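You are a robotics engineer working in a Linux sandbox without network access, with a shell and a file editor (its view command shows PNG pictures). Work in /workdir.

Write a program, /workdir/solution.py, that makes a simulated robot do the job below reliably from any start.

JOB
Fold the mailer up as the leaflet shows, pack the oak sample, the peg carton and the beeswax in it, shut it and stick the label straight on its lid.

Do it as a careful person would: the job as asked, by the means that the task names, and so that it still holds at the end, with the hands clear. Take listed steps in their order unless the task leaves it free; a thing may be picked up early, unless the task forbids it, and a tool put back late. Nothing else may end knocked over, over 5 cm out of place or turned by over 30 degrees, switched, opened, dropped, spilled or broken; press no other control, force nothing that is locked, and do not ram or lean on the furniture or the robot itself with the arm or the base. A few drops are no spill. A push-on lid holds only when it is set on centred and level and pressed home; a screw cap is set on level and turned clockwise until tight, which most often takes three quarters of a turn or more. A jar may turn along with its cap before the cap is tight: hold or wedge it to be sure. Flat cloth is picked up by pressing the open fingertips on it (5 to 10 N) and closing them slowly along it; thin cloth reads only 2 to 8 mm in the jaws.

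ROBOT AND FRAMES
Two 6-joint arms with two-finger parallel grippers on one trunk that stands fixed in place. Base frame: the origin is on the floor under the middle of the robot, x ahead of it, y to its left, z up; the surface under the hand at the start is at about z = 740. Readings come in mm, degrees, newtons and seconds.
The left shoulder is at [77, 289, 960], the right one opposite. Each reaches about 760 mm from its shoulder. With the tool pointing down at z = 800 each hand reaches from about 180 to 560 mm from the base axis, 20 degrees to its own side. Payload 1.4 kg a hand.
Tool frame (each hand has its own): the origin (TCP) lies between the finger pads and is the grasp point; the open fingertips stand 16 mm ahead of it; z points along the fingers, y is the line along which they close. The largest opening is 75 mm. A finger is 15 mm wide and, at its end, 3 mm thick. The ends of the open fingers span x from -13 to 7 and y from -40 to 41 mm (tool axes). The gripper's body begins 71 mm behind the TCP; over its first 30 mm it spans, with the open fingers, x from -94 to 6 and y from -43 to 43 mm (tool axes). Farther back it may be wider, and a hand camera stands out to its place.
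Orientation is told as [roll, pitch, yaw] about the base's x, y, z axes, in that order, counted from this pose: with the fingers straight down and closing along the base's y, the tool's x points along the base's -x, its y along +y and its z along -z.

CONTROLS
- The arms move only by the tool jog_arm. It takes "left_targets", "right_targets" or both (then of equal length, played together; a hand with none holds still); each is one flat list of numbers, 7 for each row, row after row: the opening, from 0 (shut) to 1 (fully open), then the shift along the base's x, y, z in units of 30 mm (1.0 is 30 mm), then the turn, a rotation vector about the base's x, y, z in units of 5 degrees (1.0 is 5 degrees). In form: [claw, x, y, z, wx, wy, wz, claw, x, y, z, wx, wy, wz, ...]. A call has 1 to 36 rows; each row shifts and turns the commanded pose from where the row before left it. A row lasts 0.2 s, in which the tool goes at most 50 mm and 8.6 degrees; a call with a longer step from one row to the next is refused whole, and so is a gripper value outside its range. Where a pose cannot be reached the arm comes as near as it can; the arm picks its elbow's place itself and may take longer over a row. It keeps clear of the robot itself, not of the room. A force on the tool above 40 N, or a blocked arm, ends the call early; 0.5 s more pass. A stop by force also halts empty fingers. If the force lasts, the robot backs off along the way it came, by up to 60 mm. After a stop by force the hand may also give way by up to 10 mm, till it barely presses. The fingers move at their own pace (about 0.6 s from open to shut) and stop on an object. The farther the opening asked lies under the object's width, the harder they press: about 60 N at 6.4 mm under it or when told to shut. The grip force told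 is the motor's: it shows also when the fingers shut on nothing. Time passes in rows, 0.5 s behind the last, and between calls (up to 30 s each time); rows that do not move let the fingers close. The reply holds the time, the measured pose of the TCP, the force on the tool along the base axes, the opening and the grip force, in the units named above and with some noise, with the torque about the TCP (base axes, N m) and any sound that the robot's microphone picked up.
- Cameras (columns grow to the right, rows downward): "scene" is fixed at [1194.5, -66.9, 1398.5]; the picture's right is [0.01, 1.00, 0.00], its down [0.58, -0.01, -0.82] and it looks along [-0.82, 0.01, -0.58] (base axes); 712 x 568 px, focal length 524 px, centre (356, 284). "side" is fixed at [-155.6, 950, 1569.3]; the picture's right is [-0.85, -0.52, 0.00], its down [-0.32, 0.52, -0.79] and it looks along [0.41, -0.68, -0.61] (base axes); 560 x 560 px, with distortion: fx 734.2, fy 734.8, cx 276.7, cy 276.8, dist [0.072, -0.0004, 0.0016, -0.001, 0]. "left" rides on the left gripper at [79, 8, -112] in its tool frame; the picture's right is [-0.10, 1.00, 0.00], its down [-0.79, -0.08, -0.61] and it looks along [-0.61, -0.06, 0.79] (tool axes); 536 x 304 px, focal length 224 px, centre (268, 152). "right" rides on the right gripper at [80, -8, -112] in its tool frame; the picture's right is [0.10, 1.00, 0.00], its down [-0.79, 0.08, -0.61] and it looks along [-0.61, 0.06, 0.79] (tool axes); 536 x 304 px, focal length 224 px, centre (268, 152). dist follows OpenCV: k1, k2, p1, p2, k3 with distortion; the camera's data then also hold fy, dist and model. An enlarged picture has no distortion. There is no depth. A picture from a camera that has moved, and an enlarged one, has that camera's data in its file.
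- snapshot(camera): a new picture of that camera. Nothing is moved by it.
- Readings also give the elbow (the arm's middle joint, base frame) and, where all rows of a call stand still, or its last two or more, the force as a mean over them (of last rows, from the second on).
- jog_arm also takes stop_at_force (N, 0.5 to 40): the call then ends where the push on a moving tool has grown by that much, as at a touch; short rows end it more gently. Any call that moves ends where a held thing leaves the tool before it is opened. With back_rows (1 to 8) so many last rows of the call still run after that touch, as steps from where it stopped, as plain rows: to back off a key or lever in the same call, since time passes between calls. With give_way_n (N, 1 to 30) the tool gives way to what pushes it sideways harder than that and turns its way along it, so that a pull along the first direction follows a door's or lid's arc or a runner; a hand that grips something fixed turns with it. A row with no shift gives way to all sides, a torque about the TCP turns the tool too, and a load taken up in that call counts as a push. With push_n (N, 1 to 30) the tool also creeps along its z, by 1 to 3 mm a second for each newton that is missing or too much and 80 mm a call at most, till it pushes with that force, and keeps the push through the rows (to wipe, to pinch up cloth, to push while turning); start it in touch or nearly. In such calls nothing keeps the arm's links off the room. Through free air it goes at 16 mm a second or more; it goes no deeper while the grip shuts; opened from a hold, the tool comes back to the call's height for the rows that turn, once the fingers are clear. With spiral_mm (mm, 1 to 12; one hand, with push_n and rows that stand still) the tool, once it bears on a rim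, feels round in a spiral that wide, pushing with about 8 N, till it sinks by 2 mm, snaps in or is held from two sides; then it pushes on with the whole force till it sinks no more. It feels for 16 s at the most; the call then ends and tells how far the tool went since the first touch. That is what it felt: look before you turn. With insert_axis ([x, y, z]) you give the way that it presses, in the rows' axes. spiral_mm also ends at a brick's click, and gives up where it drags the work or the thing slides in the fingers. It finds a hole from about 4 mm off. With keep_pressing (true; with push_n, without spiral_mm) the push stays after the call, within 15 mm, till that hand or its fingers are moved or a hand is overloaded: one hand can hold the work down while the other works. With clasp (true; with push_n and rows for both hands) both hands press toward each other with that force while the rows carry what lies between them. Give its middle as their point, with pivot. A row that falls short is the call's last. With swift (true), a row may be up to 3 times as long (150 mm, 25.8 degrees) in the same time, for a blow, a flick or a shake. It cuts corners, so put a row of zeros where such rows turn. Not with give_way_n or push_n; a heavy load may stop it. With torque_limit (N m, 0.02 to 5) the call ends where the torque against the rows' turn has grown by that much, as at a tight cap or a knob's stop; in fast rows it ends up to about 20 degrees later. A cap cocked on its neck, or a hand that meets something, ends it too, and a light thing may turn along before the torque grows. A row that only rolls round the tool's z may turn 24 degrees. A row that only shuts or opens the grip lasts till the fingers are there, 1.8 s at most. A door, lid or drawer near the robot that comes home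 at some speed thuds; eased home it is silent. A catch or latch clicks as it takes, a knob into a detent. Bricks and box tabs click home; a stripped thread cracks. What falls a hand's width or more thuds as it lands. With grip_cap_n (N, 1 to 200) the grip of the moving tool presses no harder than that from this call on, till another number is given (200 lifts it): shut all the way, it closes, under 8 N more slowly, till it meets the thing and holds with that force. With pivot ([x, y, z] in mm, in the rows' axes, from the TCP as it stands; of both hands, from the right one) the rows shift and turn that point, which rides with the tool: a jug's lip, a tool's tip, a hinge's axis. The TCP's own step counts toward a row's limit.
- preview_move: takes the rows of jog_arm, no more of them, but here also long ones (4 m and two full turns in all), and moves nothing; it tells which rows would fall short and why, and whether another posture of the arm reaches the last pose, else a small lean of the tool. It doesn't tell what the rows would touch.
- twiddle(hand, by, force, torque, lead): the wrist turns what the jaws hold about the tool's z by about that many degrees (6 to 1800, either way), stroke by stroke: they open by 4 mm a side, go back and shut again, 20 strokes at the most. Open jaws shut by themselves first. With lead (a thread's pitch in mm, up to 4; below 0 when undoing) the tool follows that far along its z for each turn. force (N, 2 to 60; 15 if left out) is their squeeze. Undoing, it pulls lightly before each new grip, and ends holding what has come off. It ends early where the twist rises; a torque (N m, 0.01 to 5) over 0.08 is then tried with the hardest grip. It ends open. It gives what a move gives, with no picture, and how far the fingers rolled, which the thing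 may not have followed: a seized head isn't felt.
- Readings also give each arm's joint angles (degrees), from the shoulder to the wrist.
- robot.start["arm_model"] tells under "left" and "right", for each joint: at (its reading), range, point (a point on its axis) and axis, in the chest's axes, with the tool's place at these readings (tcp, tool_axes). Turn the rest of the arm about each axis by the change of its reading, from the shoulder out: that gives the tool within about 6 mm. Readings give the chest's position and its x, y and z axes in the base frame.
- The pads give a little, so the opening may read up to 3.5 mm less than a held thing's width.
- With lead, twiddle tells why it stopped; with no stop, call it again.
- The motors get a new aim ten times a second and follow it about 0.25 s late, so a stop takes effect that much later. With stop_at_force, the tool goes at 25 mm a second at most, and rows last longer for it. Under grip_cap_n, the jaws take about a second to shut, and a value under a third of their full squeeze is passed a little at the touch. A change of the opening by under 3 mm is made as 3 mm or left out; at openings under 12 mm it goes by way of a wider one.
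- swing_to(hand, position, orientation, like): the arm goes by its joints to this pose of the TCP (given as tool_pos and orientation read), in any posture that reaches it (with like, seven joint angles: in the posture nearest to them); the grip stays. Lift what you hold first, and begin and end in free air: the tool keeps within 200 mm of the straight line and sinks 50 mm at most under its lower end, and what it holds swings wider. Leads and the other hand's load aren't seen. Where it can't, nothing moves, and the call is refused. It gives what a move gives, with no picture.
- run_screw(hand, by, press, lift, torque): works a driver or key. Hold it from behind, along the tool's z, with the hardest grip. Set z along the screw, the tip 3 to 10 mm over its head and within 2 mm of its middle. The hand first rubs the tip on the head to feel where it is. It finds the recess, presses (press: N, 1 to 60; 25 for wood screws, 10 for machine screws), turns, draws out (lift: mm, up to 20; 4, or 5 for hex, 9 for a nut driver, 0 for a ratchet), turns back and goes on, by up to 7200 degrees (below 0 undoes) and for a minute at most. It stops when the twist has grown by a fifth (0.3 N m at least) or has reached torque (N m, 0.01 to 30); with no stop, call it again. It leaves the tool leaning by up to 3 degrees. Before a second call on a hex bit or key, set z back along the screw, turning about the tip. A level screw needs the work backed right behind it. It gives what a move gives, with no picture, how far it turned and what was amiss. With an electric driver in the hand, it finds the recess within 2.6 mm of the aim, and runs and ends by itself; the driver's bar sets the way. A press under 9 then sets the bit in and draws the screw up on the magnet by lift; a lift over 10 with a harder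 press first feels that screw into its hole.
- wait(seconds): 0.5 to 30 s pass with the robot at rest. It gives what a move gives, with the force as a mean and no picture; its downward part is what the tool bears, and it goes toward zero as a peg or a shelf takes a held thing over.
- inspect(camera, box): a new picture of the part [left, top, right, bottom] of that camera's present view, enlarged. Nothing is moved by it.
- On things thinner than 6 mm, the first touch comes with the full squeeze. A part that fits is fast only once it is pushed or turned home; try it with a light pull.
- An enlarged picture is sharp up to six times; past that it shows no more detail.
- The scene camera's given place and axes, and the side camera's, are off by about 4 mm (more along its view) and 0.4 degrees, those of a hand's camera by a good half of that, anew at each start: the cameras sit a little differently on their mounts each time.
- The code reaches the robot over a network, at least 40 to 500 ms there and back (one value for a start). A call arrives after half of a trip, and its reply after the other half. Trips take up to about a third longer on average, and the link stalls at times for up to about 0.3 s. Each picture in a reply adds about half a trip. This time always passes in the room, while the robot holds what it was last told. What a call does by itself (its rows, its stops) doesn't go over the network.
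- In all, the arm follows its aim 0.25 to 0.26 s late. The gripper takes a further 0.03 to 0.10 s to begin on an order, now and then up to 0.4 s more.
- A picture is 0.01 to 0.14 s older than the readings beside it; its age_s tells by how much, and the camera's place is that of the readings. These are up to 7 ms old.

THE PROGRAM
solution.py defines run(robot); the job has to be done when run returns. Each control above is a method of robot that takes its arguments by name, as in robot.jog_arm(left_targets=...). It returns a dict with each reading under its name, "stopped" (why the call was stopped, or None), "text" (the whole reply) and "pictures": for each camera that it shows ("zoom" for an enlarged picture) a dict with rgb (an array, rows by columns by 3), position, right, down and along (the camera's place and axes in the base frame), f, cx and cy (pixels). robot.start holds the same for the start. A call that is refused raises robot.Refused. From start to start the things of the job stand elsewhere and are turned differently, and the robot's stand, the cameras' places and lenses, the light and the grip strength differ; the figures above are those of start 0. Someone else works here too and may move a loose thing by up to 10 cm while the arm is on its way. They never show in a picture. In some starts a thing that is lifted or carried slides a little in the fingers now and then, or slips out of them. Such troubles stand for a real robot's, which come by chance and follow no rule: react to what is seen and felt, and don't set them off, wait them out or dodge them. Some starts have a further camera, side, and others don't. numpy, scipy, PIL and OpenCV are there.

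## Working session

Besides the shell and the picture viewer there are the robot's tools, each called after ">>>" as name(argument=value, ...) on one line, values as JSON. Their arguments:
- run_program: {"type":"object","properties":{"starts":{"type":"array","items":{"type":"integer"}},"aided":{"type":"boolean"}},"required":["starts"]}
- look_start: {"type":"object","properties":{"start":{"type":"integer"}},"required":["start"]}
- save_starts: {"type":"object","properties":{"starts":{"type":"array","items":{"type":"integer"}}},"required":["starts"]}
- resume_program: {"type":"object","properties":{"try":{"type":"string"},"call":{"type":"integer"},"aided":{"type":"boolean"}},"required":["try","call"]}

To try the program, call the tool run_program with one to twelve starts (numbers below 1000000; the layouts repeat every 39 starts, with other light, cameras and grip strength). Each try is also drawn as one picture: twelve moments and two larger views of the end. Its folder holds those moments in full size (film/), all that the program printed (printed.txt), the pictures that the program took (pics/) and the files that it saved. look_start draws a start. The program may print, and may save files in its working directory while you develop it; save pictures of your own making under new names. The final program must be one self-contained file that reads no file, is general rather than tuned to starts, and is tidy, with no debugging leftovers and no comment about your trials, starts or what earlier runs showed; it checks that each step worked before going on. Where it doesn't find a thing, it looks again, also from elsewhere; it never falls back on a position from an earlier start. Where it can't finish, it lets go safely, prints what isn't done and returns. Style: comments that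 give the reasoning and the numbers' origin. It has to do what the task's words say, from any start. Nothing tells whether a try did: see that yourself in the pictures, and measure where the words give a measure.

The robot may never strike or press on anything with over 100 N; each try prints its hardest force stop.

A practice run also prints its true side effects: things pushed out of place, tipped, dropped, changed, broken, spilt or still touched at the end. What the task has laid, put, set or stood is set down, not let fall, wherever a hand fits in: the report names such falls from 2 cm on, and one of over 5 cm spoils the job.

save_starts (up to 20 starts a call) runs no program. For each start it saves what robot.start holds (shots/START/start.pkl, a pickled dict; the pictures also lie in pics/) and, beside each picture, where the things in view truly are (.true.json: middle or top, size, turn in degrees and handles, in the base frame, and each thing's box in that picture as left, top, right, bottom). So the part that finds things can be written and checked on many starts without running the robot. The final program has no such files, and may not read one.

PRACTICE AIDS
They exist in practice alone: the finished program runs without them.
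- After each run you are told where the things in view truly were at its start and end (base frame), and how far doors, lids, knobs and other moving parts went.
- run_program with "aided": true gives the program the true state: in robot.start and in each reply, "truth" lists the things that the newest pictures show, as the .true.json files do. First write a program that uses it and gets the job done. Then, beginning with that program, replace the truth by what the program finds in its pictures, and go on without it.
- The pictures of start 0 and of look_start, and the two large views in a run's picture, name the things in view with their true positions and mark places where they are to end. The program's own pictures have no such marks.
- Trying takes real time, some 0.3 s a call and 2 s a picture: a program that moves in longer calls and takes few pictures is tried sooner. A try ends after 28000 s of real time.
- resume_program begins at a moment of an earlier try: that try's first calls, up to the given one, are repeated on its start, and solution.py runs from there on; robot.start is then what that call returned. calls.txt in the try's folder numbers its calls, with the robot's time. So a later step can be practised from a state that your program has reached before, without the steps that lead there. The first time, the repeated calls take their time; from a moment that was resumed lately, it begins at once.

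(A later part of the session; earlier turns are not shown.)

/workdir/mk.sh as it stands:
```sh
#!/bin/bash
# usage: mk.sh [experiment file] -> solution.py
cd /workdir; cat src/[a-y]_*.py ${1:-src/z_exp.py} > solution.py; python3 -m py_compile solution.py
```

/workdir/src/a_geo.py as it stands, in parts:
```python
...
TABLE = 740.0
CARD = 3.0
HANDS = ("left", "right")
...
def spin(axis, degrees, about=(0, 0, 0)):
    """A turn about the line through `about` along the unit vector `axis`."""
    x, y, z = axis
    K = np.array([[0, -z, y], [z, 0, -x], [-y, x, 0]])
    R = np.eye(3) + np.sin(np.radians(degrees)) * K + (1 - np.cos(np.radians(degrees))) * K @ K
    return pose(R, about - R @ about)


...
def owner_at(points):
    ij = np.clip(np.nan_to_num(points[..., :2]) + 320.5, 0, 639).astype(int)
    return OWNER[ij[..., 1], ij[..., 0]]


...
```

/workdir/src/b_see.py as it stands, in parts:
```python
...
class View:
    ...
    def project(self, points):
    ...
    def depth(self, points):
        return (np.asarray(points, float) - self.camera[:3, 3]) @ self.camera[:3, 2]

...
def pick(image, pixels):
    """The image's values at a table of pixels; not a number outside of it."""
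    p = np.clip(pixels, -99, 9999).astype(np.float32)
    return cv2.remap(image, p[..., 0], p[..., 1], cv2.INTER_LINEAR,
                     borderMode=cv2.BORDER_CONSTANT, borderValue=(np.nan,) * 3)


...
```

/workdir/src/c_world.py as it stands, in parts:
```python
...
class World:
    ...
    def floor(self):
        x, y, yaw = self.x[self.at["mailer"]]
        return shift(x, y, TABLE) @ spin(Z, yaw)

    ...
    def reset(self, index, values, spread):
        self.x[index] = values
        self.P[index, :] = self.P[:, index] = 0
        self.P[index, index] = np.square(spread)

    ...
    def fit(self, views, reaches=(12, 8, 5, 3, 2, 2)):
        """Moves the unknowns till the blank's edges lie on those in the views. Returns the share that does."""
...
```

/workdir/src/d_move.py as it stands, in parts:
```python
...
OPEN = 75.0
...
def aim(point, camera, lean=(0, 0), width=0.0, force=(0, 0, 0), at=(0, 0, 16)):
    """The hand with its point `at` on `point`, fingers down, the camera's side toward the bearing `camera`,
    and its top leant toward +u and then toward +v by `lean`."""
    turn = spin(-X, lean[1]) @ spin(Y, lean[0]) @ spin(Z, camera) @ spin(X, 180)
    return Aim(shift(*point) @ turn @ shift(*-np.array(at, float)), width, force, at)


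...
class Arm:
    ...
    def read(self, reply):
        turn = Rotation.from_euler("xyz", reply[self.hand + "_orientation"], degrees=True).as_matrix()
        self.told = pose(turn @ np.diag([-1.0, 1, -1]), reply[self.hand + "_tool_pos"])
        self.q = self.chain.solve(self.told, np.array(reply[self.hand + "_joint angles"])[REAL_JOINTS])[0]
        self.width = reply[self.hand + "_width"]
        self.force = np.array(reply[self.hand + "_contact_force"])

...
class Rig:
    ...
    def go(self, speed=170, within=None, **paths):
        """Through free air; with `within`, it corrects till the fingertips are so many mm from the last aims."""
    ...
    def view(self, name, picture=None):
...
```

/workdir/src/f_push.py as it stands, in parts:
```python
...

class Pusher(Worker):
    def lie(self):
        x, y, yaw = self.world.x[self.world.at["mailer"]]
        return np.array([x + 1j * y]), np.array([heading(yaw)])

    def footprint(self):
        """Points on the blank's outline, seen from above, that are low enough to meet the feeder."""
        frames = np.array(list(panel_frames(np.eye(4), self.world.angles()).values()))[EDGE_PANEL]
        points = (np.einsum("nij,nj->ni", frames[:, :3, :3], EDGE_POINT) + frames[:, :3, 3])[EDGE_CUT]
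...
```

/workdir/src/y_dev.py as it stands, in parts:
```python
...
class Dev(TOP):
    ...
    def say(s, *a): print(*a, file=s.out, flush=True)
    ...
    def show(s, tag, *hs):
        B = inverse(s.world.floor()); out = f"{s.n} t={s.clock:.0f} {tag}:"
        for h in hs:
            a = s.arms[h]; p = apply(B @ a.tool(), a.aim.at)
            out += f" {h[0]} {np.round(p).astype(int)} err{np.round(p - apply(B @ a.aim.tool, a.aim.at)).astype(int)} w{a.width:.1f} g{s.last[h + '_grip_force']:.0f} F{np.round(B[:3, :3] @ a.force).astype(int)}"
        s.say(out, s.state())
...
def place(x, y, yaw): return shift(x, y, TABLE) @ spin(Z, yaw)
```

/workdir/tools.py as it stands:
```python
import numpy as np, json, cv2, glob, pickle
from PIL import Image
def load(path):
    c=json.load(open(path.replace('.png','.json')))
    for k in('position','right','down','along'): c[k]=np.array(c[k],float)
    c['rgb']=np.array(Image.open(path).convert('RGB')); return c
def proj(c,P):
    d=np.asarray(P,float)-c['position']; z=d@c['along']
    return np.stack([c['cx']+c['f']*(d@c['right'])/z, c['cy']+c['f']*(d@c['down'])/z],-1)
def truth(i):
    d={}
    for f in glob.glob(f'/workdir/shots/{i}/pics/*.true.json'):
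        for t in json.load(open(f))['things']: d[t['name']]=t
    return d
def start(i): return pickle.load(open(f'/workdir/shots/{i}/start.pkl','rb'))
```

```bash
cd /workdir; cat t25.py | head -50
```

```text
from plan import *
import json, itertools
def jaws(phi,sk,al,side,s,w):
    p=np.array([-22*sin(phi),-37,0]); f=np.array([sin(phi),cos(phi),0]); c=Z*side
    down=np.array([-sin(sk),cos(sk),0])
    return spin(np.cross(Z,down),al,p+s*down)@pose(np.c_[np.cross(c,f),c,f],p)@shift(0,0,-12)
SP=np.vstack(SETS)
def score(h,T,w,boxes):
    q,L=ik(h,T,np.full(len(T),float(w))); lim=CH[h].limits.copy(); lim[2,0]=30
    j=np.minimum(q-lim[:,0],lim[:,1]-q).min(1)/8; p=on(L,SP)
    bar=(np.linalg.norm(np.maximum(np.maximum((-60,-430,800)-p,p-(150,430,865)),0),axis=2)-SP[:,4]).min(1)/25
    C=CLOUD[h]; P=on(L,C); out=np.minimum(j,bar)
    need=np.minimum(2.5+np.where(C[:,0]<3,16.3-C[:,3],220)*.08,12)
    out=np.minimum(out,((P[...,2]-TABLE-C[:,4])/15).min(1))
    for B,lo,hi in boxes:
        p=apply(inverse(B),P); out=np.minimum(out,((np.linalg.norm(np.maximum(np.maximum(lo-p,p-hi),0),axis=2)-C[:,4])/need).min(1))
    return out
PHI=range(-90,91,15); SK=(0,-10,10,-20,20); AL=(20,30,40,50,60)
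G=np.array(list(itertools.product(PHI,SK,AL,(1,-1))))
if __name__=='__main__':
  T0=np.array([jaws(*g,16,0) for g in G]); T1=np.array([jaws(*g,70,0) for g in G])
  place={}
  for h in HANDS:
    for flip in (0,180):
      sc=9
      for y in (-30,40):
        B=shift(392,y,TABLE)@spin(Z,-90); F=B@shift(20.5,0,72)@spin(Z,flip); bx=[(B,np.array([-95,-61,0]),np.array([95,61,72]))]
        sc=np.minimum(sc,np.minimum(score(h,F@T0,0,bx),score(h,F@T1,0,bx)))
      for side in (1,-1):
        print(h,flip,side,' '.join(f'{p}:'+''.join(str(a//10) for a in AL if sc[(G==(p,0,a,side)).all(1)][0]>.8) for p in PHI))
        for p in PHI: place[h,p,side]=max(place.get((h,p,side),-9),sc[(G[:,0]==p)&(G[:,1]==0)&(G[:,3]==side)].max())
  for i in range(39):
    t=json.load(open(f'shots/{i}/pics/000_scene.true.json'))['things']; l=[x for x in t if x['name']=='label'][0]
    L=shift(*l['centre'])@spin(Z,l['yaw']); out=[]
    for h in HANDS:
        bx=[(L,np.array([-60,-27,-75]),np.array([60,91,0]))]
        sc=np.minimum(np.minimum(score(h,L@T0,30,bx),score(h,L@T0,0,bx)),score(h,L@T1,0,bx)); sc=np.minimum(sc,[place[h,g[0],g[3]] for g in G])
        cost=np.maximum(1-sc,0)*100+np.abs(G[:,1])+np.abs(G[:,2]-30)*.3+np.abs(G[:,0])*.05; k=cost.argmin()
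        out.append(f'{h[0]} {G[k]} {sc[k]:.1f}')
    print(i,l['centre'][:2],l['yaw'],' | '.join(out))
```

View /workdir/tmp/layouts.png

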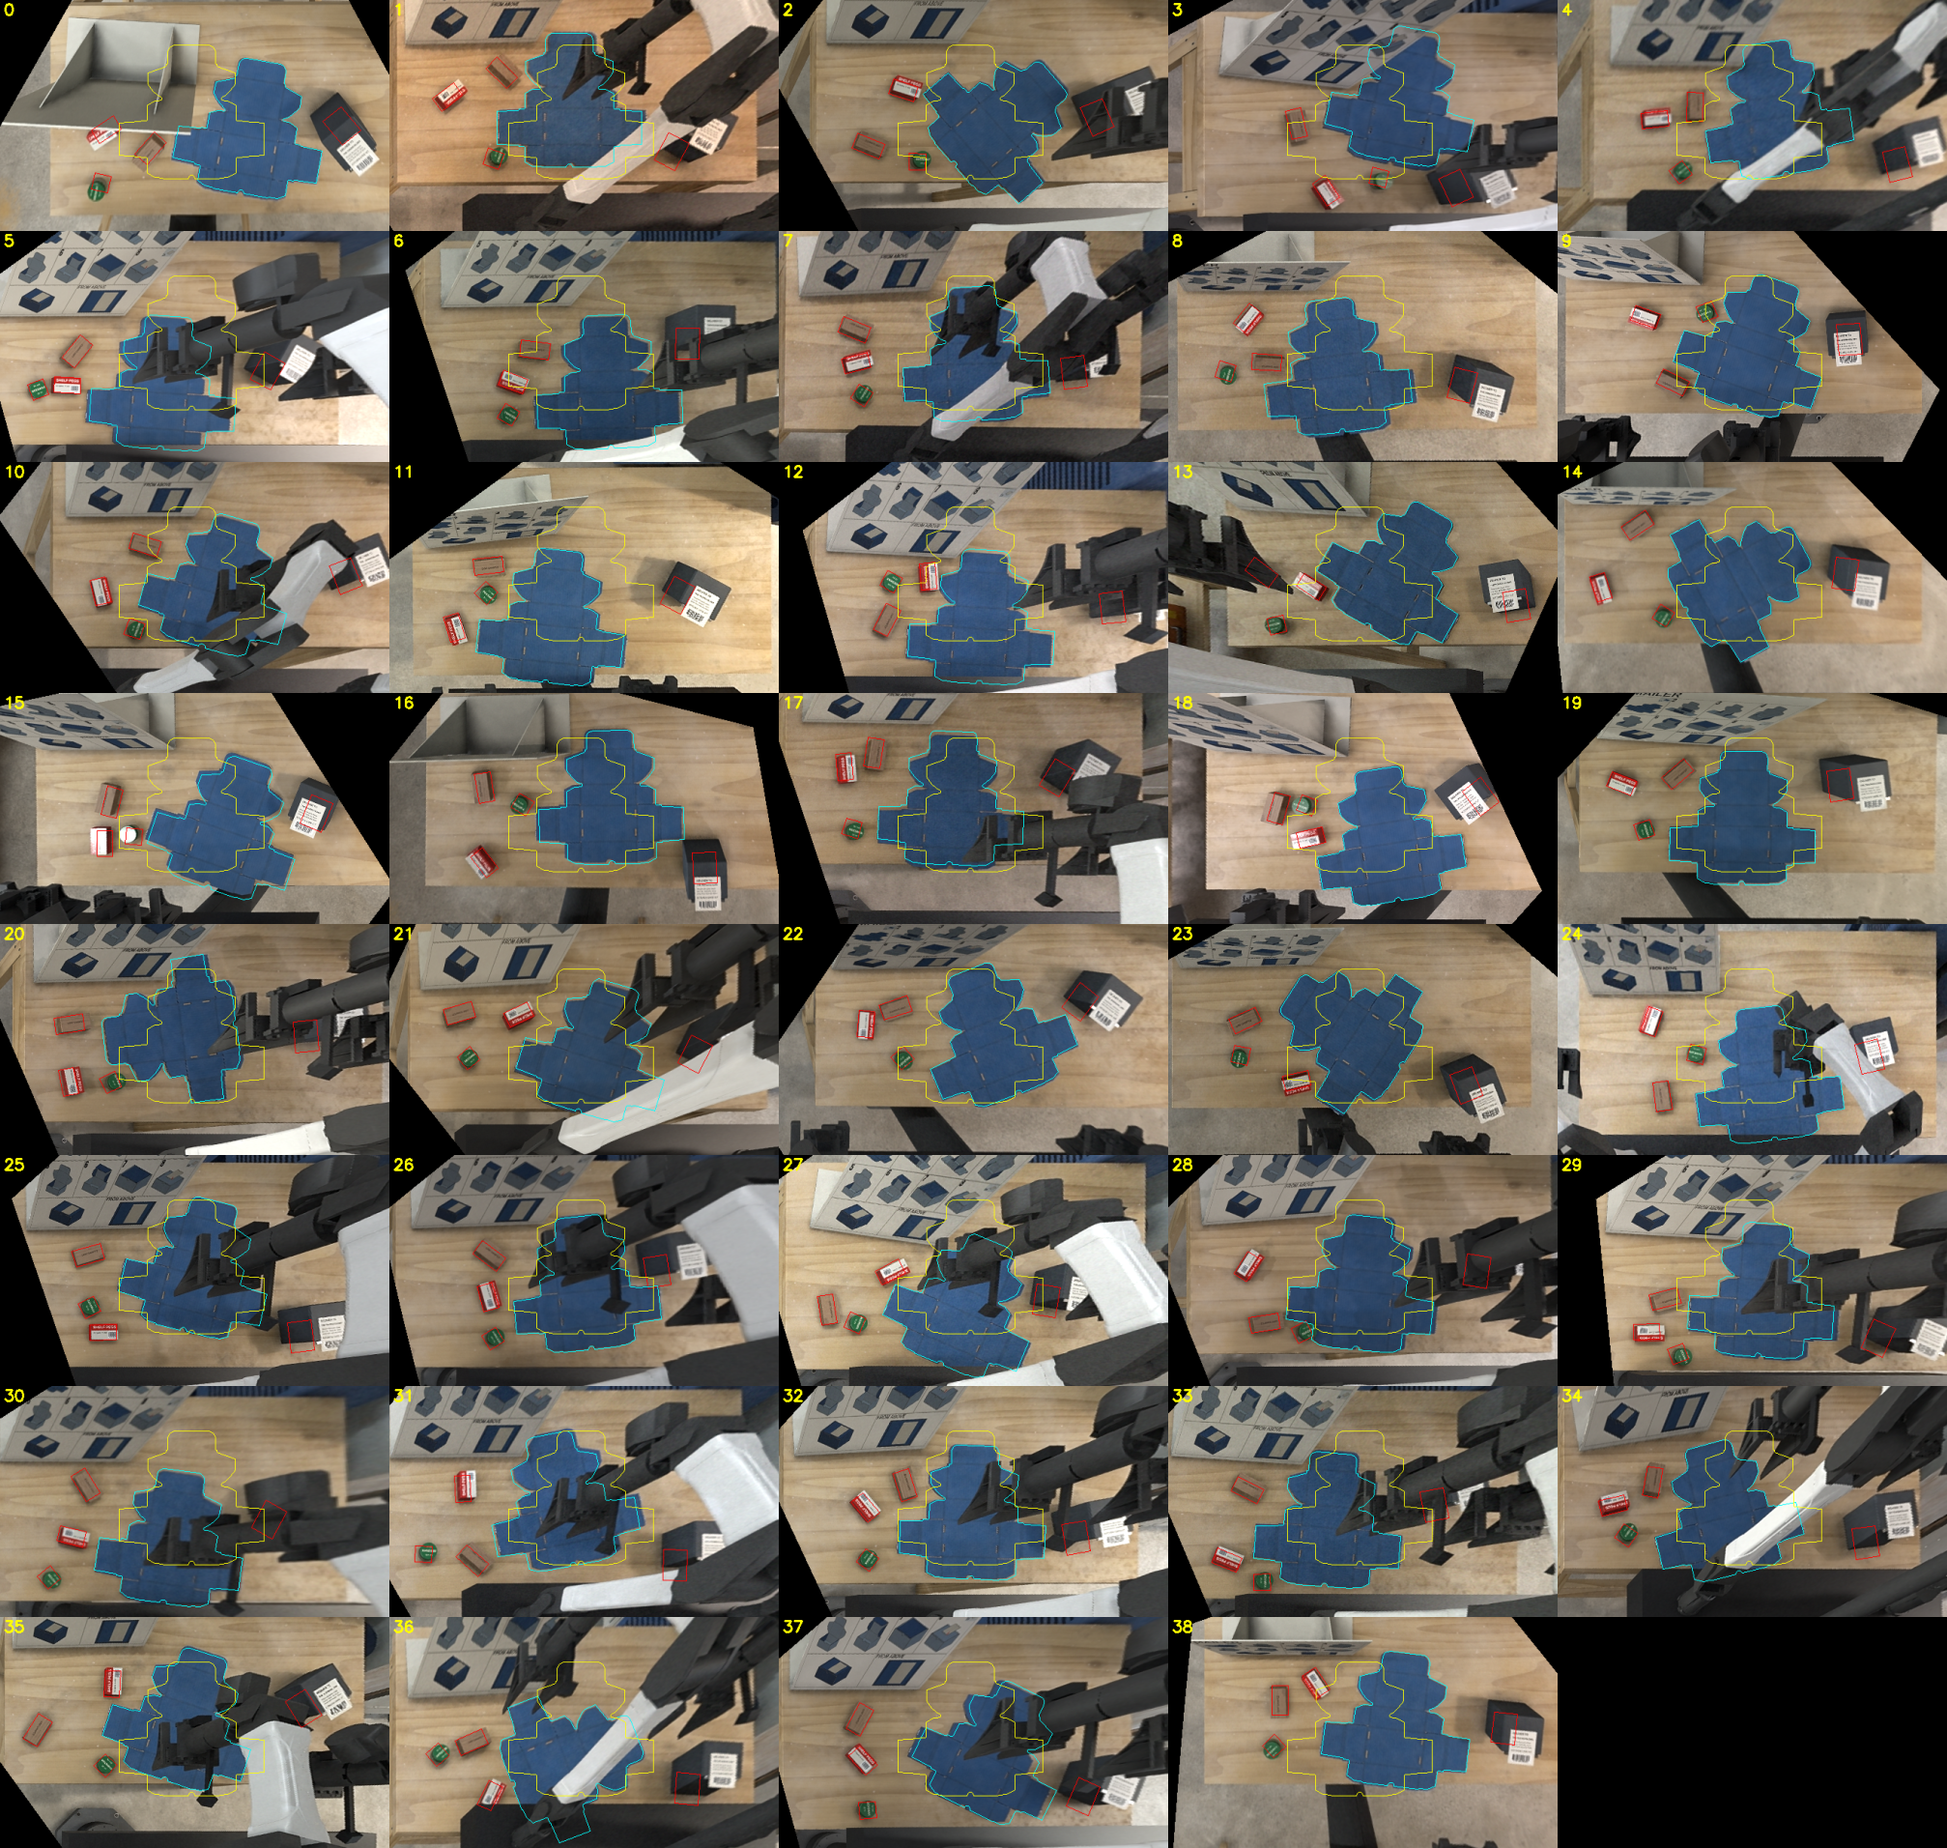

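```bash
cd /workdir; git status >/dev/null 2>&1 || (git init -q . && printf 'runs\nshots\nckpt\ntmp\nstart0\n__pycache__\n' > .gitignore); 
mv src/h_shut.py src/k_shut.py; mv src/g_fold.py src/j_fold.py; mv src/f_push.py src/i_push.py; cp src/z_exp.py z_old.py
cat > src/f_find.py <<'EOF'


# ---------------------------------------------------------------- finding things

SIDE = {"left": 1, "right": -1}
WIDE_REACHES = (30, 30, 20, 20, 12, 8, 5, 3, 2, 2)


def from_above(view, image, z, xs, ys):
    """An image of a view, laid out on a level grid at the height z; not a number where the view shows nothing of it."""
    points = np.stack(np.broadcast_arrays(xs[:, None], ys[None], z), -1)
    pixels = view.project(points)
    pixels[view.depth(points) < 30] = -9
    return pick(np.where((view.hidden == 0).reshape(image.shape[:2] + (1,) * (image.ndim - 2)), image, np.nan), pixels)


def seek_blank(views):
    """Slides and turns the flat blank's outline over the blue that the views show. Returns its share, x, y and yaw."""
    xs, ys, reach = np.arange(-150, 950, 6.0), np.arange(-650, 650, 6.0), np.arange(-57, 58) * 6.0
    colours = np.moveaxis([from_above(view, view.rgb, TABLE + CARD, xs, ys) for view in views], -1, 0)
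    votes = np.tanh((colours[2] > 1.45 * colours[0] + 3).sum(0) - (colours[0] > 1.2 * colours[2] + 3).sum(0))
    found = []
    for yaw in range(-180, 180, 4):
        inside = np.float32(owner_at(np.stack(np.meshgrid(reach, reach, indexing="ij"), -1) @ spin(Z, yaw)[:2, :2]) > 0)
        pattern = 2 * inside - cv2.dilate(inside, np.ones((9, 9)))
        _, top, _, (j, i) = cv2.minMaxLoc(cv2.matchTemplate(np.float32(votes), pattern, cv2.TM_CCORR))
        found.append((top / np.abs(pattern).sum(), xs[i + 57], ys[j + 57], yaw))
    return max(found)


class Finder(Worker):
    def overhead(self, hand, x, y, z, camera, lean):
        """A pose told in the base frame for the left hand; the right one mirrors it."""
        return aim((x, y * SIDE[hand], z), camera * SIDE[hand], (lean[0], lean[1] * SIDE[hand]), OPEN)

    def explore(self):
        world = self.world
        views = [self.view(name, picture) for name, picture in self.robot.start["pictures"].items()]
        self.fixed = [view.name for view in views if view.name not in HANDS]
        share, *lie = seek_blank(views)
        self.say('blank', share, lie)
        world.reset(world.at["mailer"], lie, (25, 25, 8))
        world.fit([view for view in views if view.name not in HANDS], WIDE_REACHES)
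        for hand in HANDS:
            world.fit([view for view in views if view.name == hand], WIDE_REACHES)
        for k, spot in enumerate(((360, 390, 930, 180, (18, 0)), (420, 300, 890, 60, (12, 0)), (420, 330, 900, 130, (5, 0)), (330, 170, 930, 180, (15, 0)))):
            self.go(**{hand: [self.overhead(hand, *spot)] for hand in HANDS})
            new = [self.view(name) for name in HANDS + tuple(self.fixed) * (k == 0)]
            self.say('seen', world.fit(new, WIDE_REACHES[2:]))
            views += new
        x, y = np.clip(world.floor()[:2, 3], (330, -70), (430, 50))
        for u, v, z, camera, lean in ((130, -30, 110, 130, (-12, 25)), (130, 20, 110, 90, (0, 5)), (120, 0, 100, 90, (0, 25))):
            self.go(**{hand: [self.overhead(hand, x + v, u + y * SIDE[hand], TABLE + z, camera, lean)] for hand in HANDS})
            new = [self.view(name) for name in HANDS]
            self.say('seen', world.fit(new, WIDE_REACHES[3:]))
            views += new
        return views
EOF
sed -i 's/^class Pusher(Worker):/class Pusher(Finder):/; /^SIDE = {"left": 1, "right": -1}$/d' src/i_push.py
cat > src/z_exp.py <<'EOF'
def stages(d):
    def cal():
        views = d.explore(); d.world.fit(views[-2:], (2,))
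        out = []
        for v in views:
            d.world.place(v); v = copy.copy(v); v.rgb = v.rgb.clip(0, 255).astype(np.float16); out.append(v.__dict__)
        pickle.dump(dict(views=out, truth=d.tr, x=d.world.x), open('views.pkl', 'wb'))
    return [('cal', cal)]
EOF
./mk.sh; V=1 python3 fake.py 1 3 9 13 24 35 2>&1 | cut -c1-220; git add -A >/dev/null; git commit -qm wip
```

```text
start 1 cpu 1.7 
   1 ['left joint -17 j4 [-13.  38.  68.  88.  95. -13.]', 'right joint -17 j4 [-12.  38.  68.  88.  95. -12.]'] < 
   6 ['left joint -14 j4 [-11.  37.  69.  88.  94. -18.]', 'right joint -15 j4 [-10.  37.  69.  88.  94. -17.]'] < 
   12 ['left joint 3 j4 [20. 29. 80. 85. 85. 19.]', 'right joint 3 j4 [20. 29. 80. 85. 85. 19.]'] < 
start 3 cpu 1.8 
   1 ['left joint -17 j4 [-13.  37.  68.  88.  95. -13.]', 'right joint -17 j4 [-13.  38.  68.  88.  95. -13.]'] < 
   6 ['left joint -14 j4 [-11.  37.  69.  88.  94. -18.]', 'right joint -14 j4 [-11.  37.  69.  88.  94. -18.]'] < 
   12 ['left joint 3 j4 [20. 29. 80. 85. 85. 19.]', 'right joint 3 j4 [20. 29. 80. 85. 85. 19.]'] < 
start 9 cpu 1.6 
   1 ['left joint -18 j4 [-13.  38.  68.  88.  95. -13.]', 'right joint -18 j4 [-13.  38.  68.  88.  95. -13.]'] < 
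   6 ['left joint -15 j4 [-11.  37.  69.  88.  94. -18.]', 'right joint -15 j4 [-11.  37.  69.  88.  94. -18.]'] < 
   12 ['left joint 3 j4 [20. 29. 80. 85. 85. 19.]', 'right joint 3 j4 [20. 29. 80. 85. 85. 19.]'] < 
start 13 cpu 1.7 
   1 ['left joint -17 j4 [-13.  37.  68.  88.  95. -13.]', 'right joint -17 j4 [-13.  38.  68.  88.  95. -13.]'] < 
   6 ['left joint -14 j4 [-11.  37.  69.  88.  94. -18.]', 'right joint -14 j4 [-11.  37.  69.  88.  94. -18.]'] < 
   12 ['left joint 3 j4 [20. 29. 80. 85. 85. 19.]', 'right joint 3 j4 [20. 29. 80. 85. 85. 19.]'] < 
start 24 cpu 1.6 
   1 ['left joint -17 j4 [-12.  37.  68.  88.  93. -12.]', 'right joint -17 j4 [-13.  38.  68.  88.  95. -13.]'] < 
   6 ['left joint -15 j4 [-11.  37.  69.  88.  93. -18.]', 'right joint -14 j4 [-11.  37.  69.  88.  94. -18.]'] < 
   12 ['left joint 3 j4 [20. 29. 80. 85. 85. 19.]', 'right joint 3 j4 [20. 29. 80. 85. 85. 19.]'] < 
start 35 cpu 1.4 
   1 ['left joint -17 j4 [-13.  37.  68.  88.  95. -13.]', 'right joint -17 j4 [-13.  38.  68.  88.  95. -13.]'] < 
   6 ['left joint -14 j4 [-11.  37.  69.  88.  94. -18.]', 'right joint -15 j4 [-11.  37.  69.  88.  94. -18.]'] < 
   12 ['left joint 3 j4 [20. 29. 80. 85. 85. 19.]', 'right joint 3 j4 [20. 29. 80. 85. 85. 19.]'] < 
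bash: git: command not found
bash: git: command not found
bash: git: command not found
```

```bash
cd /workdir; python3 - <<'EOF'
s=open('src/f_find.py').read()
s=s.replace("((360, 390, 930, 180, (18, 0)), (420, 300, 890, 60, (12, 0)), (420, 330, 900, 130, (5, 0)), (330, 170, 930, 180, (15, 0)))","((310, 400, 920, 180, (-3, 0)), (420, 400, 890, 45, (0, 0)), (440, 270, 900, 160, (-12, 0)), (300, 170, 920, 180, (-3, 0)))")
s=s.replace("(120, 0, 100, 90, (0, 25))","(120, 0, 100, 90, (-5, 22))")
open('src/f_find.py','w').write(s)
EOF
./mk.sh; V=1 python3 fake.py 1 3 9 13 24 35 2>&1 | cut -c1-220; mkdir -p bak; cp -r src bak/src_$(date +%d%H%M)
```

```text
start 1 cpu 1.7 
   6 ['left joint -113 j6 [ -11.   15.  104.   60.   90. -118.]', 'right joint -112 j6 [ -11.   15.  104.   60.   90. -118.]'] < 
   9 ['left joint -79 j6 [ -10.   16.  103.   60.   89. -118.]', 'right joint -78 j6 [ -10.   16.  103.   60.   89. -118.]'] < 
start 3 cpu 1.7 
   1 ['right joint 5 j4 [21.  3. 92. 83. 90. 21.]'] < 
   6 ['left joint -113 j6 [ -11.   15.  104.   60.   90. -118.]', 'right joint -112 j6 [ -11.   15.  104.   60.   90. -118.]'] < 
   9 ['left joint -79 j6 [ -10.   16.  103.   60.   89. -118.]', 'right joint -78 j6 [ -10.   16.  103.   60.   89. -118.]'] < 
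start 9 cpu 1.7 
   6 ['left joint -113 j6 [ -11.   15.  104.   60.   90. -118.]', 'right joint -112 j6 [ -11.   15.  104.   61.   90. -118.]'] < 
   9 ['left joint -78 j6 [ -10.   16.  103.   60.   89. -118.]', 'right joint -78 j6 [ -10.   16.  103.   60.   89. -118.]'] < 
start 13 cpu 1.8 
   6 ['left joint -113 j6 [ -11.   15.  104.   60.   90. -118.]', 'right joint -112 j6 [ -11.   15.  104.   60.   90. -118.]'] < 
   9 ['left joint -78 j6 [ -10.   16.  103.   60.   89. -118.]', 'right joint -78 j6 [ -10.   16.  103.   60.   89. -118.]'] < 
start 24 cpu 1.7 
   6 ['left joint -112 j6 [ -11.   15.  104.   60.   90. -118.]', 'right joint -112 j6 [ -11.   15.  104.   60.   90. -118.]'] < 
   9 ['left joint -78 j6 [ -10.   16.  103.   60.   89. -118.]', 'right joint -78 j6 [ -10.   16.  103.   60.   89. -118.]'] < 
start 35 cpu 1.5 
   6 ['left joint -112 j6 [ -11.   15.  104.   60.   90. -118.]', 'right joint -113 j6 [ -11.   15.  104.   60.   90. -118.]'] < 
   9 ['left joint -78 j6 [ -10.   16.  103.   60.   89. -118.]', 'right joint -79 j6 [ -10.   16.  103.   60.   89. -118.]'] < 
```

```bash
cd /workdir; python3 - <<'EOF'
s=open('src/f_find.py').read()
s=s.replace("((310, 400, 920, 180, (-3, 0)), (420, 400, 890, 45, (0, 0)), (440, 270, 900, 160, (-12, 0)), (300, 170, 920, 180, (-3, 0)))","((310, 400, 920, 180, (-3, 0)), (380, 480, 900, 105, (0, 0)), (440, 270, 900, 160, (-12, 0)), (300, 170, 920, 180, (-3, 0)), (420, 200, 890, 55, (0, 0)))")
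open('src/f_find.py','w').write(s)
EOF
./mk.sh; V=1 python3 fake.py 1 3 9 13 24 35 2>&1 | cut -c1-220
```

```text
start 1 cpu 1.1 
start 3 cpu 1.2 
   1 ['right joint 5 j4 [21.  3. 92. 83. 90. 21.]'] < 
start 9 cpu 1.2 
start 13 cpu 1.1 
start 24 cpu 1.1 
start 35 cpu 1.2 
```

>>> run_program(starts=[39,41,42,44,48,50,52,54,55,57,62,66], aided=true)

```text
start 39: the program ran to its end; ended at 29 s after 27 calls; force stops 0; side effects: none; picture: runs/056_start39/film.png
truly, at the start (base frame, mm): mailer middle [351.0, -181.0, 741.0], turned -100.0 degrees; oak sample middle [370.0, 132.0, 748.0], turned -42.0 degrees; mailer inside top [355.0, -181.0, 743.0], turned -100.0 degrees; peg carton middle [431.0, 276.0, 748.0], turned -57.0 degrees; beeswax middle [258.0, 293.0, 748.0], turned -12.0 degrees; label middle [443.0, -487.0, 815.0], turned -50.0 degrees; mailer left inner wall middle [386.0, 20.0, 741.0], turned to 0.0 degrees (shut 90.0, open 0.0); mailer left wall top middle [379.0, -17.0, 741.0], turned to 0.0 degrees (shut 90.0, open 0.0); mailer front wall middle [259.0, -164.0, 741.0], turned to 0.0 degrees (shut 90.0, open 0.0); mailer left front ear middle [280.0, -50.0, 741.0], turned to -0.0 degrees (shut 90.0, open 0.0); mailer left outer wall middle [373.0, -54.0, 741.0], turned to -0.0 degrees (shut 90.0, open 0.0); mailer right front ear middle [240.0, -279.0, 741.0], turned to -0.0 degrees (shut 90.0, open 0.0); mailer right outer wall middle [329.0, -307.0, 741.0], turned to -0.0 degrees (shut 90.0, open 0.0); mailer back wall middle [443.0, -197.0, 741.0], turned to -0.0 degrees (shut 90.0, open 0.0); mailer right wall top middle [322.0, -344.0, 741.0], turned to 0.0 degrees (shut 90.0, open 0.0); mailer left back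 ear middle [462.0, -82.0, 741.0], turned to 0.0 degrees (shut 90.0, open 0.0)
truly, at the end (base frame, mm): mailer middle [351.0, -181.0, 741.0], turned -100.0 degrees; oak sample middle [370.0, 132.0, 748.0], turned -42.0 degrees; mailer inside top [355.0, -181.0, 743.0], turned -100.0 degrees; peg carton middle [431.0, 276.0, 748.0], turned -57.0 degrees; beeswax middle [258.0, 293.0, 748.0], turned -12.0 degrees; label middle [443.0, -487.0, 815.0], turned -50.0 degrees; mailer left inner wall middle [386.0, 20.0, 741.0], turned to 0.0 degrees (shut 90.0, open 0.0); mailer left wall top middle [379.0, -17.0, 741.0], turned to 0.0 degrees (shut 90.0, open 0.0); mailer back wall middle [443.0, -197.0, 741.0], turned to -0.0 degrees (shut 90.0, open 0.0); mailer front wall middle [259.0, -164.0, 741.0], turned to 0.0 degrees (shut 90.0, open 0.0); mailer right outer wall middle [329.0, -307.0, 741.0], turned to -0.0 degrees (shut 90.0, open 0.0); mailer left outer wall middle [373.0, -54.0, 741.0], turned to -0.0 degrees (shut 90.0, open 0.0); mailer left front ear middle [280.0, -50.0, 741.0], turned to -0.0 degrees (shut 90.0, open 0.0); mailer right back ear middle [421.0, -311.0, 741.0], turned to 0.0 degrees (shut 90.0, open 0.0); mailer right front ear middle [240.0, -279.0, 741.0], turned to -0.0 degrees (shut 90.0, open 0.0); mailer right wall top middle [322.0, -344.0, 741.0], turned to 0.0 degrees (shut 90.0, open 0.0)
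truly, parts that move: mailer left inner wall turns from 90 (shut) to 0 (open) degrees: 0 at the start, 0 to 0 on the way, 0 at the end; mailer left wall top turns from 90 (shut) to 0 (open) degrees: 0 at the start, 0 to 0 on the way, 0 at the end; mailer front wall turns from 90 (shut) to 0 (open) degrees: 0 at the start, 0 to 0 on the way, 0 at the end; mailer left front ear turns from 90 (shut) to 0 (open) degrees: -0 at the start, -0 to -0 on the way, -0 at the end; mailer left outer wall turns from 90 (shut) to 0 (open) degrees: -0 at the start, -0 to -0 on the way, -0 at the end; mailer right front ear turns from 90 (shut) to 0 (open) degrees: -0 at the start, -0 to -0 on the way, -0 at the end; mailer right outer wall turns from 90 (shut) to 0 (open) degrees: -0 at the start, -0 to -0 on the way, -0 at the end; mailer back wall turns from 90 (shut) to 0 (open) degrees: -0 at the start, -0 to -0 on the way, -0 at the end

start 41: the program ran to its end; ended at 25 s after 27 calls; force stops 0; side effects: none; picture: runs/056_start41/film.png
truly, at the start (base frame, mm): mailer middle [402.0, -41.0, 741.0], turned -139.0 degrees; oak sample middle [377.0, 330.0, 748.0], turned 68.0 degrees; mailer inside top [405.0, -44.0, 743.0], turned -139.0 degrees; peg carton middle [558.0, 217.0, 748.0], turned -108.0 degrees; beeswax middle [327.0, 172.0, 748.0], turned -91.0 degrees; label middle [471.0, -411.0, 815.0], turned -67.0 degrees; mailer right outer wall middle [306.0, -125.0, 741.0], turned to -0.0 degrees (shut 90.0, open 0.0); mailer right wall top middle [278.0, -150.0, 741.0], turned to -0.0 degrees (shut 90.0, open 0.0); mailer right inner wall middle [250.0, -175.0, 741.0], turned to -0.0 degrees (shut 90.0, open 0.0); mailer right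 back ear middle [376.0, -187.0, 741.0], turned to 0.0 degrees (shut 90.0, open 0.0); mailer right front ear middle [254.0, -49.0, 741.0], turned to -0.0 degrees (shut 90.0, open 0.0); mailer back wall middle [464.0, -111.0, 741.0], turned to -0.0 degrees (shut 90.0, open 0.0); mailer front wall middle [340.0, 29.0, 741.0], turned to 0.0 degrees (shut 90.0, open 0.0); mailer left front ear middle [428.0, 106.0, 741.0], turned to -0.0 degrees (shut 90.0, open 0.0); mailer right lid wing middle [444.0, -251.0, 741.0], turned to 0.0 degrees (shut 90.0, open 0.0); mailer lid middle [525.0, -180.0, 741.0], turned to -0.0 degrees (shut 90.0, open 0.0)
truly, at the end (base frame, mm): mailer middle [402.0, -41.0, 741.0], turned -139.0 degrees; oak sample middle [377.0, 330.0, 748.0], turned 68.0 degrees; mailer inside top [405.0, -44.0, 743.0], turned -139.0 degrees; peg carton middle [558.0, 217.0, 748.0], turned -108.0 degrees; beeswax middle [327.0, 172.0, 748.0], turned -91.0 degrees; label middle [471.0, -411.0, 815.0], turned -67.0 degrees; mailer right back ear middle [376.0, -187.0, 741.0], turned to 0.0 degrees (shut 90.0, open 0.0); mailer left front ear middle [428.0, 106.0, 741.0], turned to -0.0 degrees (shut 90.0, open 0.0); mailer front wall middle [340.0, 29.0, 741.0], turned to 0.0 degrees (shut 90.0, open 0.0); mailer back wall middle [464.0, -111.0, 741.0], turned to -0.0 degrees (shut 90.0, open 0.0); mailer right lid wing middle [444.0, -251.0, 741.0], turned to 0.0 degrees (shut 90.0, open 0.0); mailer right outer wall middle [306.0, -125.0, 741.0], turned to -0.0 degrees (shut 90.0, open 0.0); mailer left outer wall middle [498.0, 44.0, 741.0], turned to -0.0 degrees (shut 90.0, open 0.0); mailer right wall top middle [278.0, -150.0, 741.0], turned to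 -0.0 degrees (shut 90.0, open 0.0); mailer lid middle [525.0, -180.0, 741.0], turned to -0.0 degrees (shut 90.0, open 0.0); mailer left wall top middle [526.0, 69.0, 741.0], turned to 0.0 degrees (shut 90.0, open 0.0)
truly, parts that move: mailer right outer wall turns from 90 (shut) to 0 (open) degrees: -0 at the start, -0 to -0 on the way, -0 at the end; mailer right wall top turns from 90 (shut) to 0 (open) degrees: -0 at the start, -0 to -0 on the way, -0 at the end; mailer right inner wall turns from 90 (shut) to 0 (open) degrees: -0 at the start, -0 to -0 on the way, -0 at the end; mailer right back ear turns from 90 (shut) to 0 (open) degrees: 0 at the start, 0 to 0 on the way, 0 at the end; mailer right front ear turns from 90 (shut) to 0 (open) degrees: -0 at the start, -0 to -0 on the way, -0 at the end; mailer back wall turns from 90 (shut) to 0 (open) degrees: -0 at the start, -0 to -0 on the way, -0 at the end; mailer front wall turns from 90 (shut) to 0 (open) degrees: 0 at the start, 0 to 0 on the way, 0 at the end; mailer left front ear turns from 90 (shut) to 0 (open) degrees: -0 at the start, -0 to -0 on the way, -0 at the end

start 42: the program ran to its end; ended at 27 s after 27 calls; force stops 0; side effects: none; picture: runs/056_start42/film.png
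truly, at the start (base frame, mm): mailer middle [456.0, -129.0, 741.0], turned -101.0 degrees; oak sample middle [451.0, 205.0, 748.0], turned 13.0 degrees; mailer inside top [460.0, -130.0, 743.0], turned -101.0 degrees; peg carton middle [233.0, 109.0, 748.0], turned -146.0 degrees; beeswax middle [276.0, -62.0, 748.0], turned -104.0 degrees; label middle [242.0, -312.0, 815.0], turned -65.0 degrees; label feeder middle [272.0, -298.0, 777.0], turned -65.0 degrees; mailer right front ear middle [343.0, -225.0, 741.0], turned to -0.0 degrees (shut 90.0, open 0.0); mailer right outer wall middle [431.0, -255.0, 741.0], turned to -0.0 degrees (shut 90.0, open 0.0); mailer right wall top middle [424.0, -292.0, 741.0], turned to 0.0 degrees (shut 90.0, open 0.0); mailer right inner wall middle [417.0, -328.0, 741.0], turned to 0.0 degrees (shut 90.0, open 0.0); mailer front wall middle [365.0, -111.0, 741.0], turned to 0.0 degrees (shut 90.0, open 0.0); mailer right back ear middle [524.0, -261.0, 741.0], turned to 0.0 degrees (shut 90.0, open 0.0); mailer left front ear middle [388.0, 3.0, 741.0], turned to -0.0 degrees (shut 90.0, open 0.0); mailer back wall middle [548.0, -147.0, 741.0], turned to -0.0 degrees (shut 90.0, open 0.0); mailer right lid wing middle [617.0, -271.0, 741.0], turned to 0.0 degrees (shut 90.0, open 0.0)
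truly, at the end (base frame, mm): mailer middle [456.0, -129.0, 741.0], turned -101.0 degrees; oak sample middle [451.0, 205.0, 748.0], turned 13.0 degrees; mailer inside top [460.0, -130.0, 743.0], turned -101.0 degrees; peg carton middle [233.0, 109.0, 748.0], turned -146.0 degrees; beeswax middle [276.0, -62.0, 748.0], turned -104.0 degrees; label middle [242.0, -312.0, 815.0], turned -65.0 degrees; mailer right outer wall middle [431.0, -255.0, 741.0], turned to -0.0 degrees (shut 90.0, open 0.0); mailer left wall top middle [488.0, 34.0, 741.0], turned to 0.0 degrees (shut 90.0, open 0.0); mailer left front ear middle [388.0, 3.0, 741.0], turned to -0.0 degrees (shut 90.0, open 0.0); mailer left inner wall middle [496.0, 70.0, 741.0], turned to 0.0 degrees (shut 90.0, open 0.0); mailer left outer wall middle [481.0, -4.0, 741.0], turned to -0.0 degrees (shut 90.0, open 0.0); mailer right front ear middle [343.0, -225.0, 741.0], turned to -0.0 degrees (shut 90.0, open 0.0); mailer right wall top middle [424.0, -292.0, 741.0], turned to 0.0 degrees (shut 90.0, open 0.0); mailer right back ear middle [524.0, -261.0, 741.0], turned to 0.0 degrees (shut 90.0, open 0.0); mailer front wall middle [365.0, -111.0, 741.0], turned to 0.0 degrees (shut 90.0, open 0.0); mailer right inner wall middle [417.0, -328.0, 741.0], turned to 0.0 degrees (shut 90.0, open 0.0)
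truly, parts that move: mailer right front ear turns from 90 (shut) to 0 (open) degrees: -0 at the start, -0 to -0 on the way, -0 at the end; mailer right outer wall turns from 90 (shut) to 0 (open) degrees: -0 at the start, -0 to -0 on the way, -0 at the end; mailer right wall top turns from 90 (shut) to 0 (open) degrees: 0 at the start, 0 to 0 on the way, 0 at the end; mailer right inner wall turns from 90 (shut) to 0 (open) degrees: 0 at the start, 0 to 0 on the way, 0 at the end; mailer front wall turns from 90 (shut) to 0 (open) degrees: 0 at the start, 0 to 0 on the way, 0 at the end; mailer right back ear turns from 90 (shut) to 0 (open) degrees: 0 at the start, 0 to 0 on the way, 0 at the end; mailer left front ear turns from 90 (shut) to 0 (open) degrees: -0 at the start, -0 to -0 on the way, -0 at the end; mailer back wall turns from 90 (shut) to 0 (open) degrees: -0 at the start, -0 to -0 on the way, -0 at the end

start 44: the program ran to its end; ended at 34 s after 27 calls; force stops 0; side effects: none; picture: runs/056_start44/film.png
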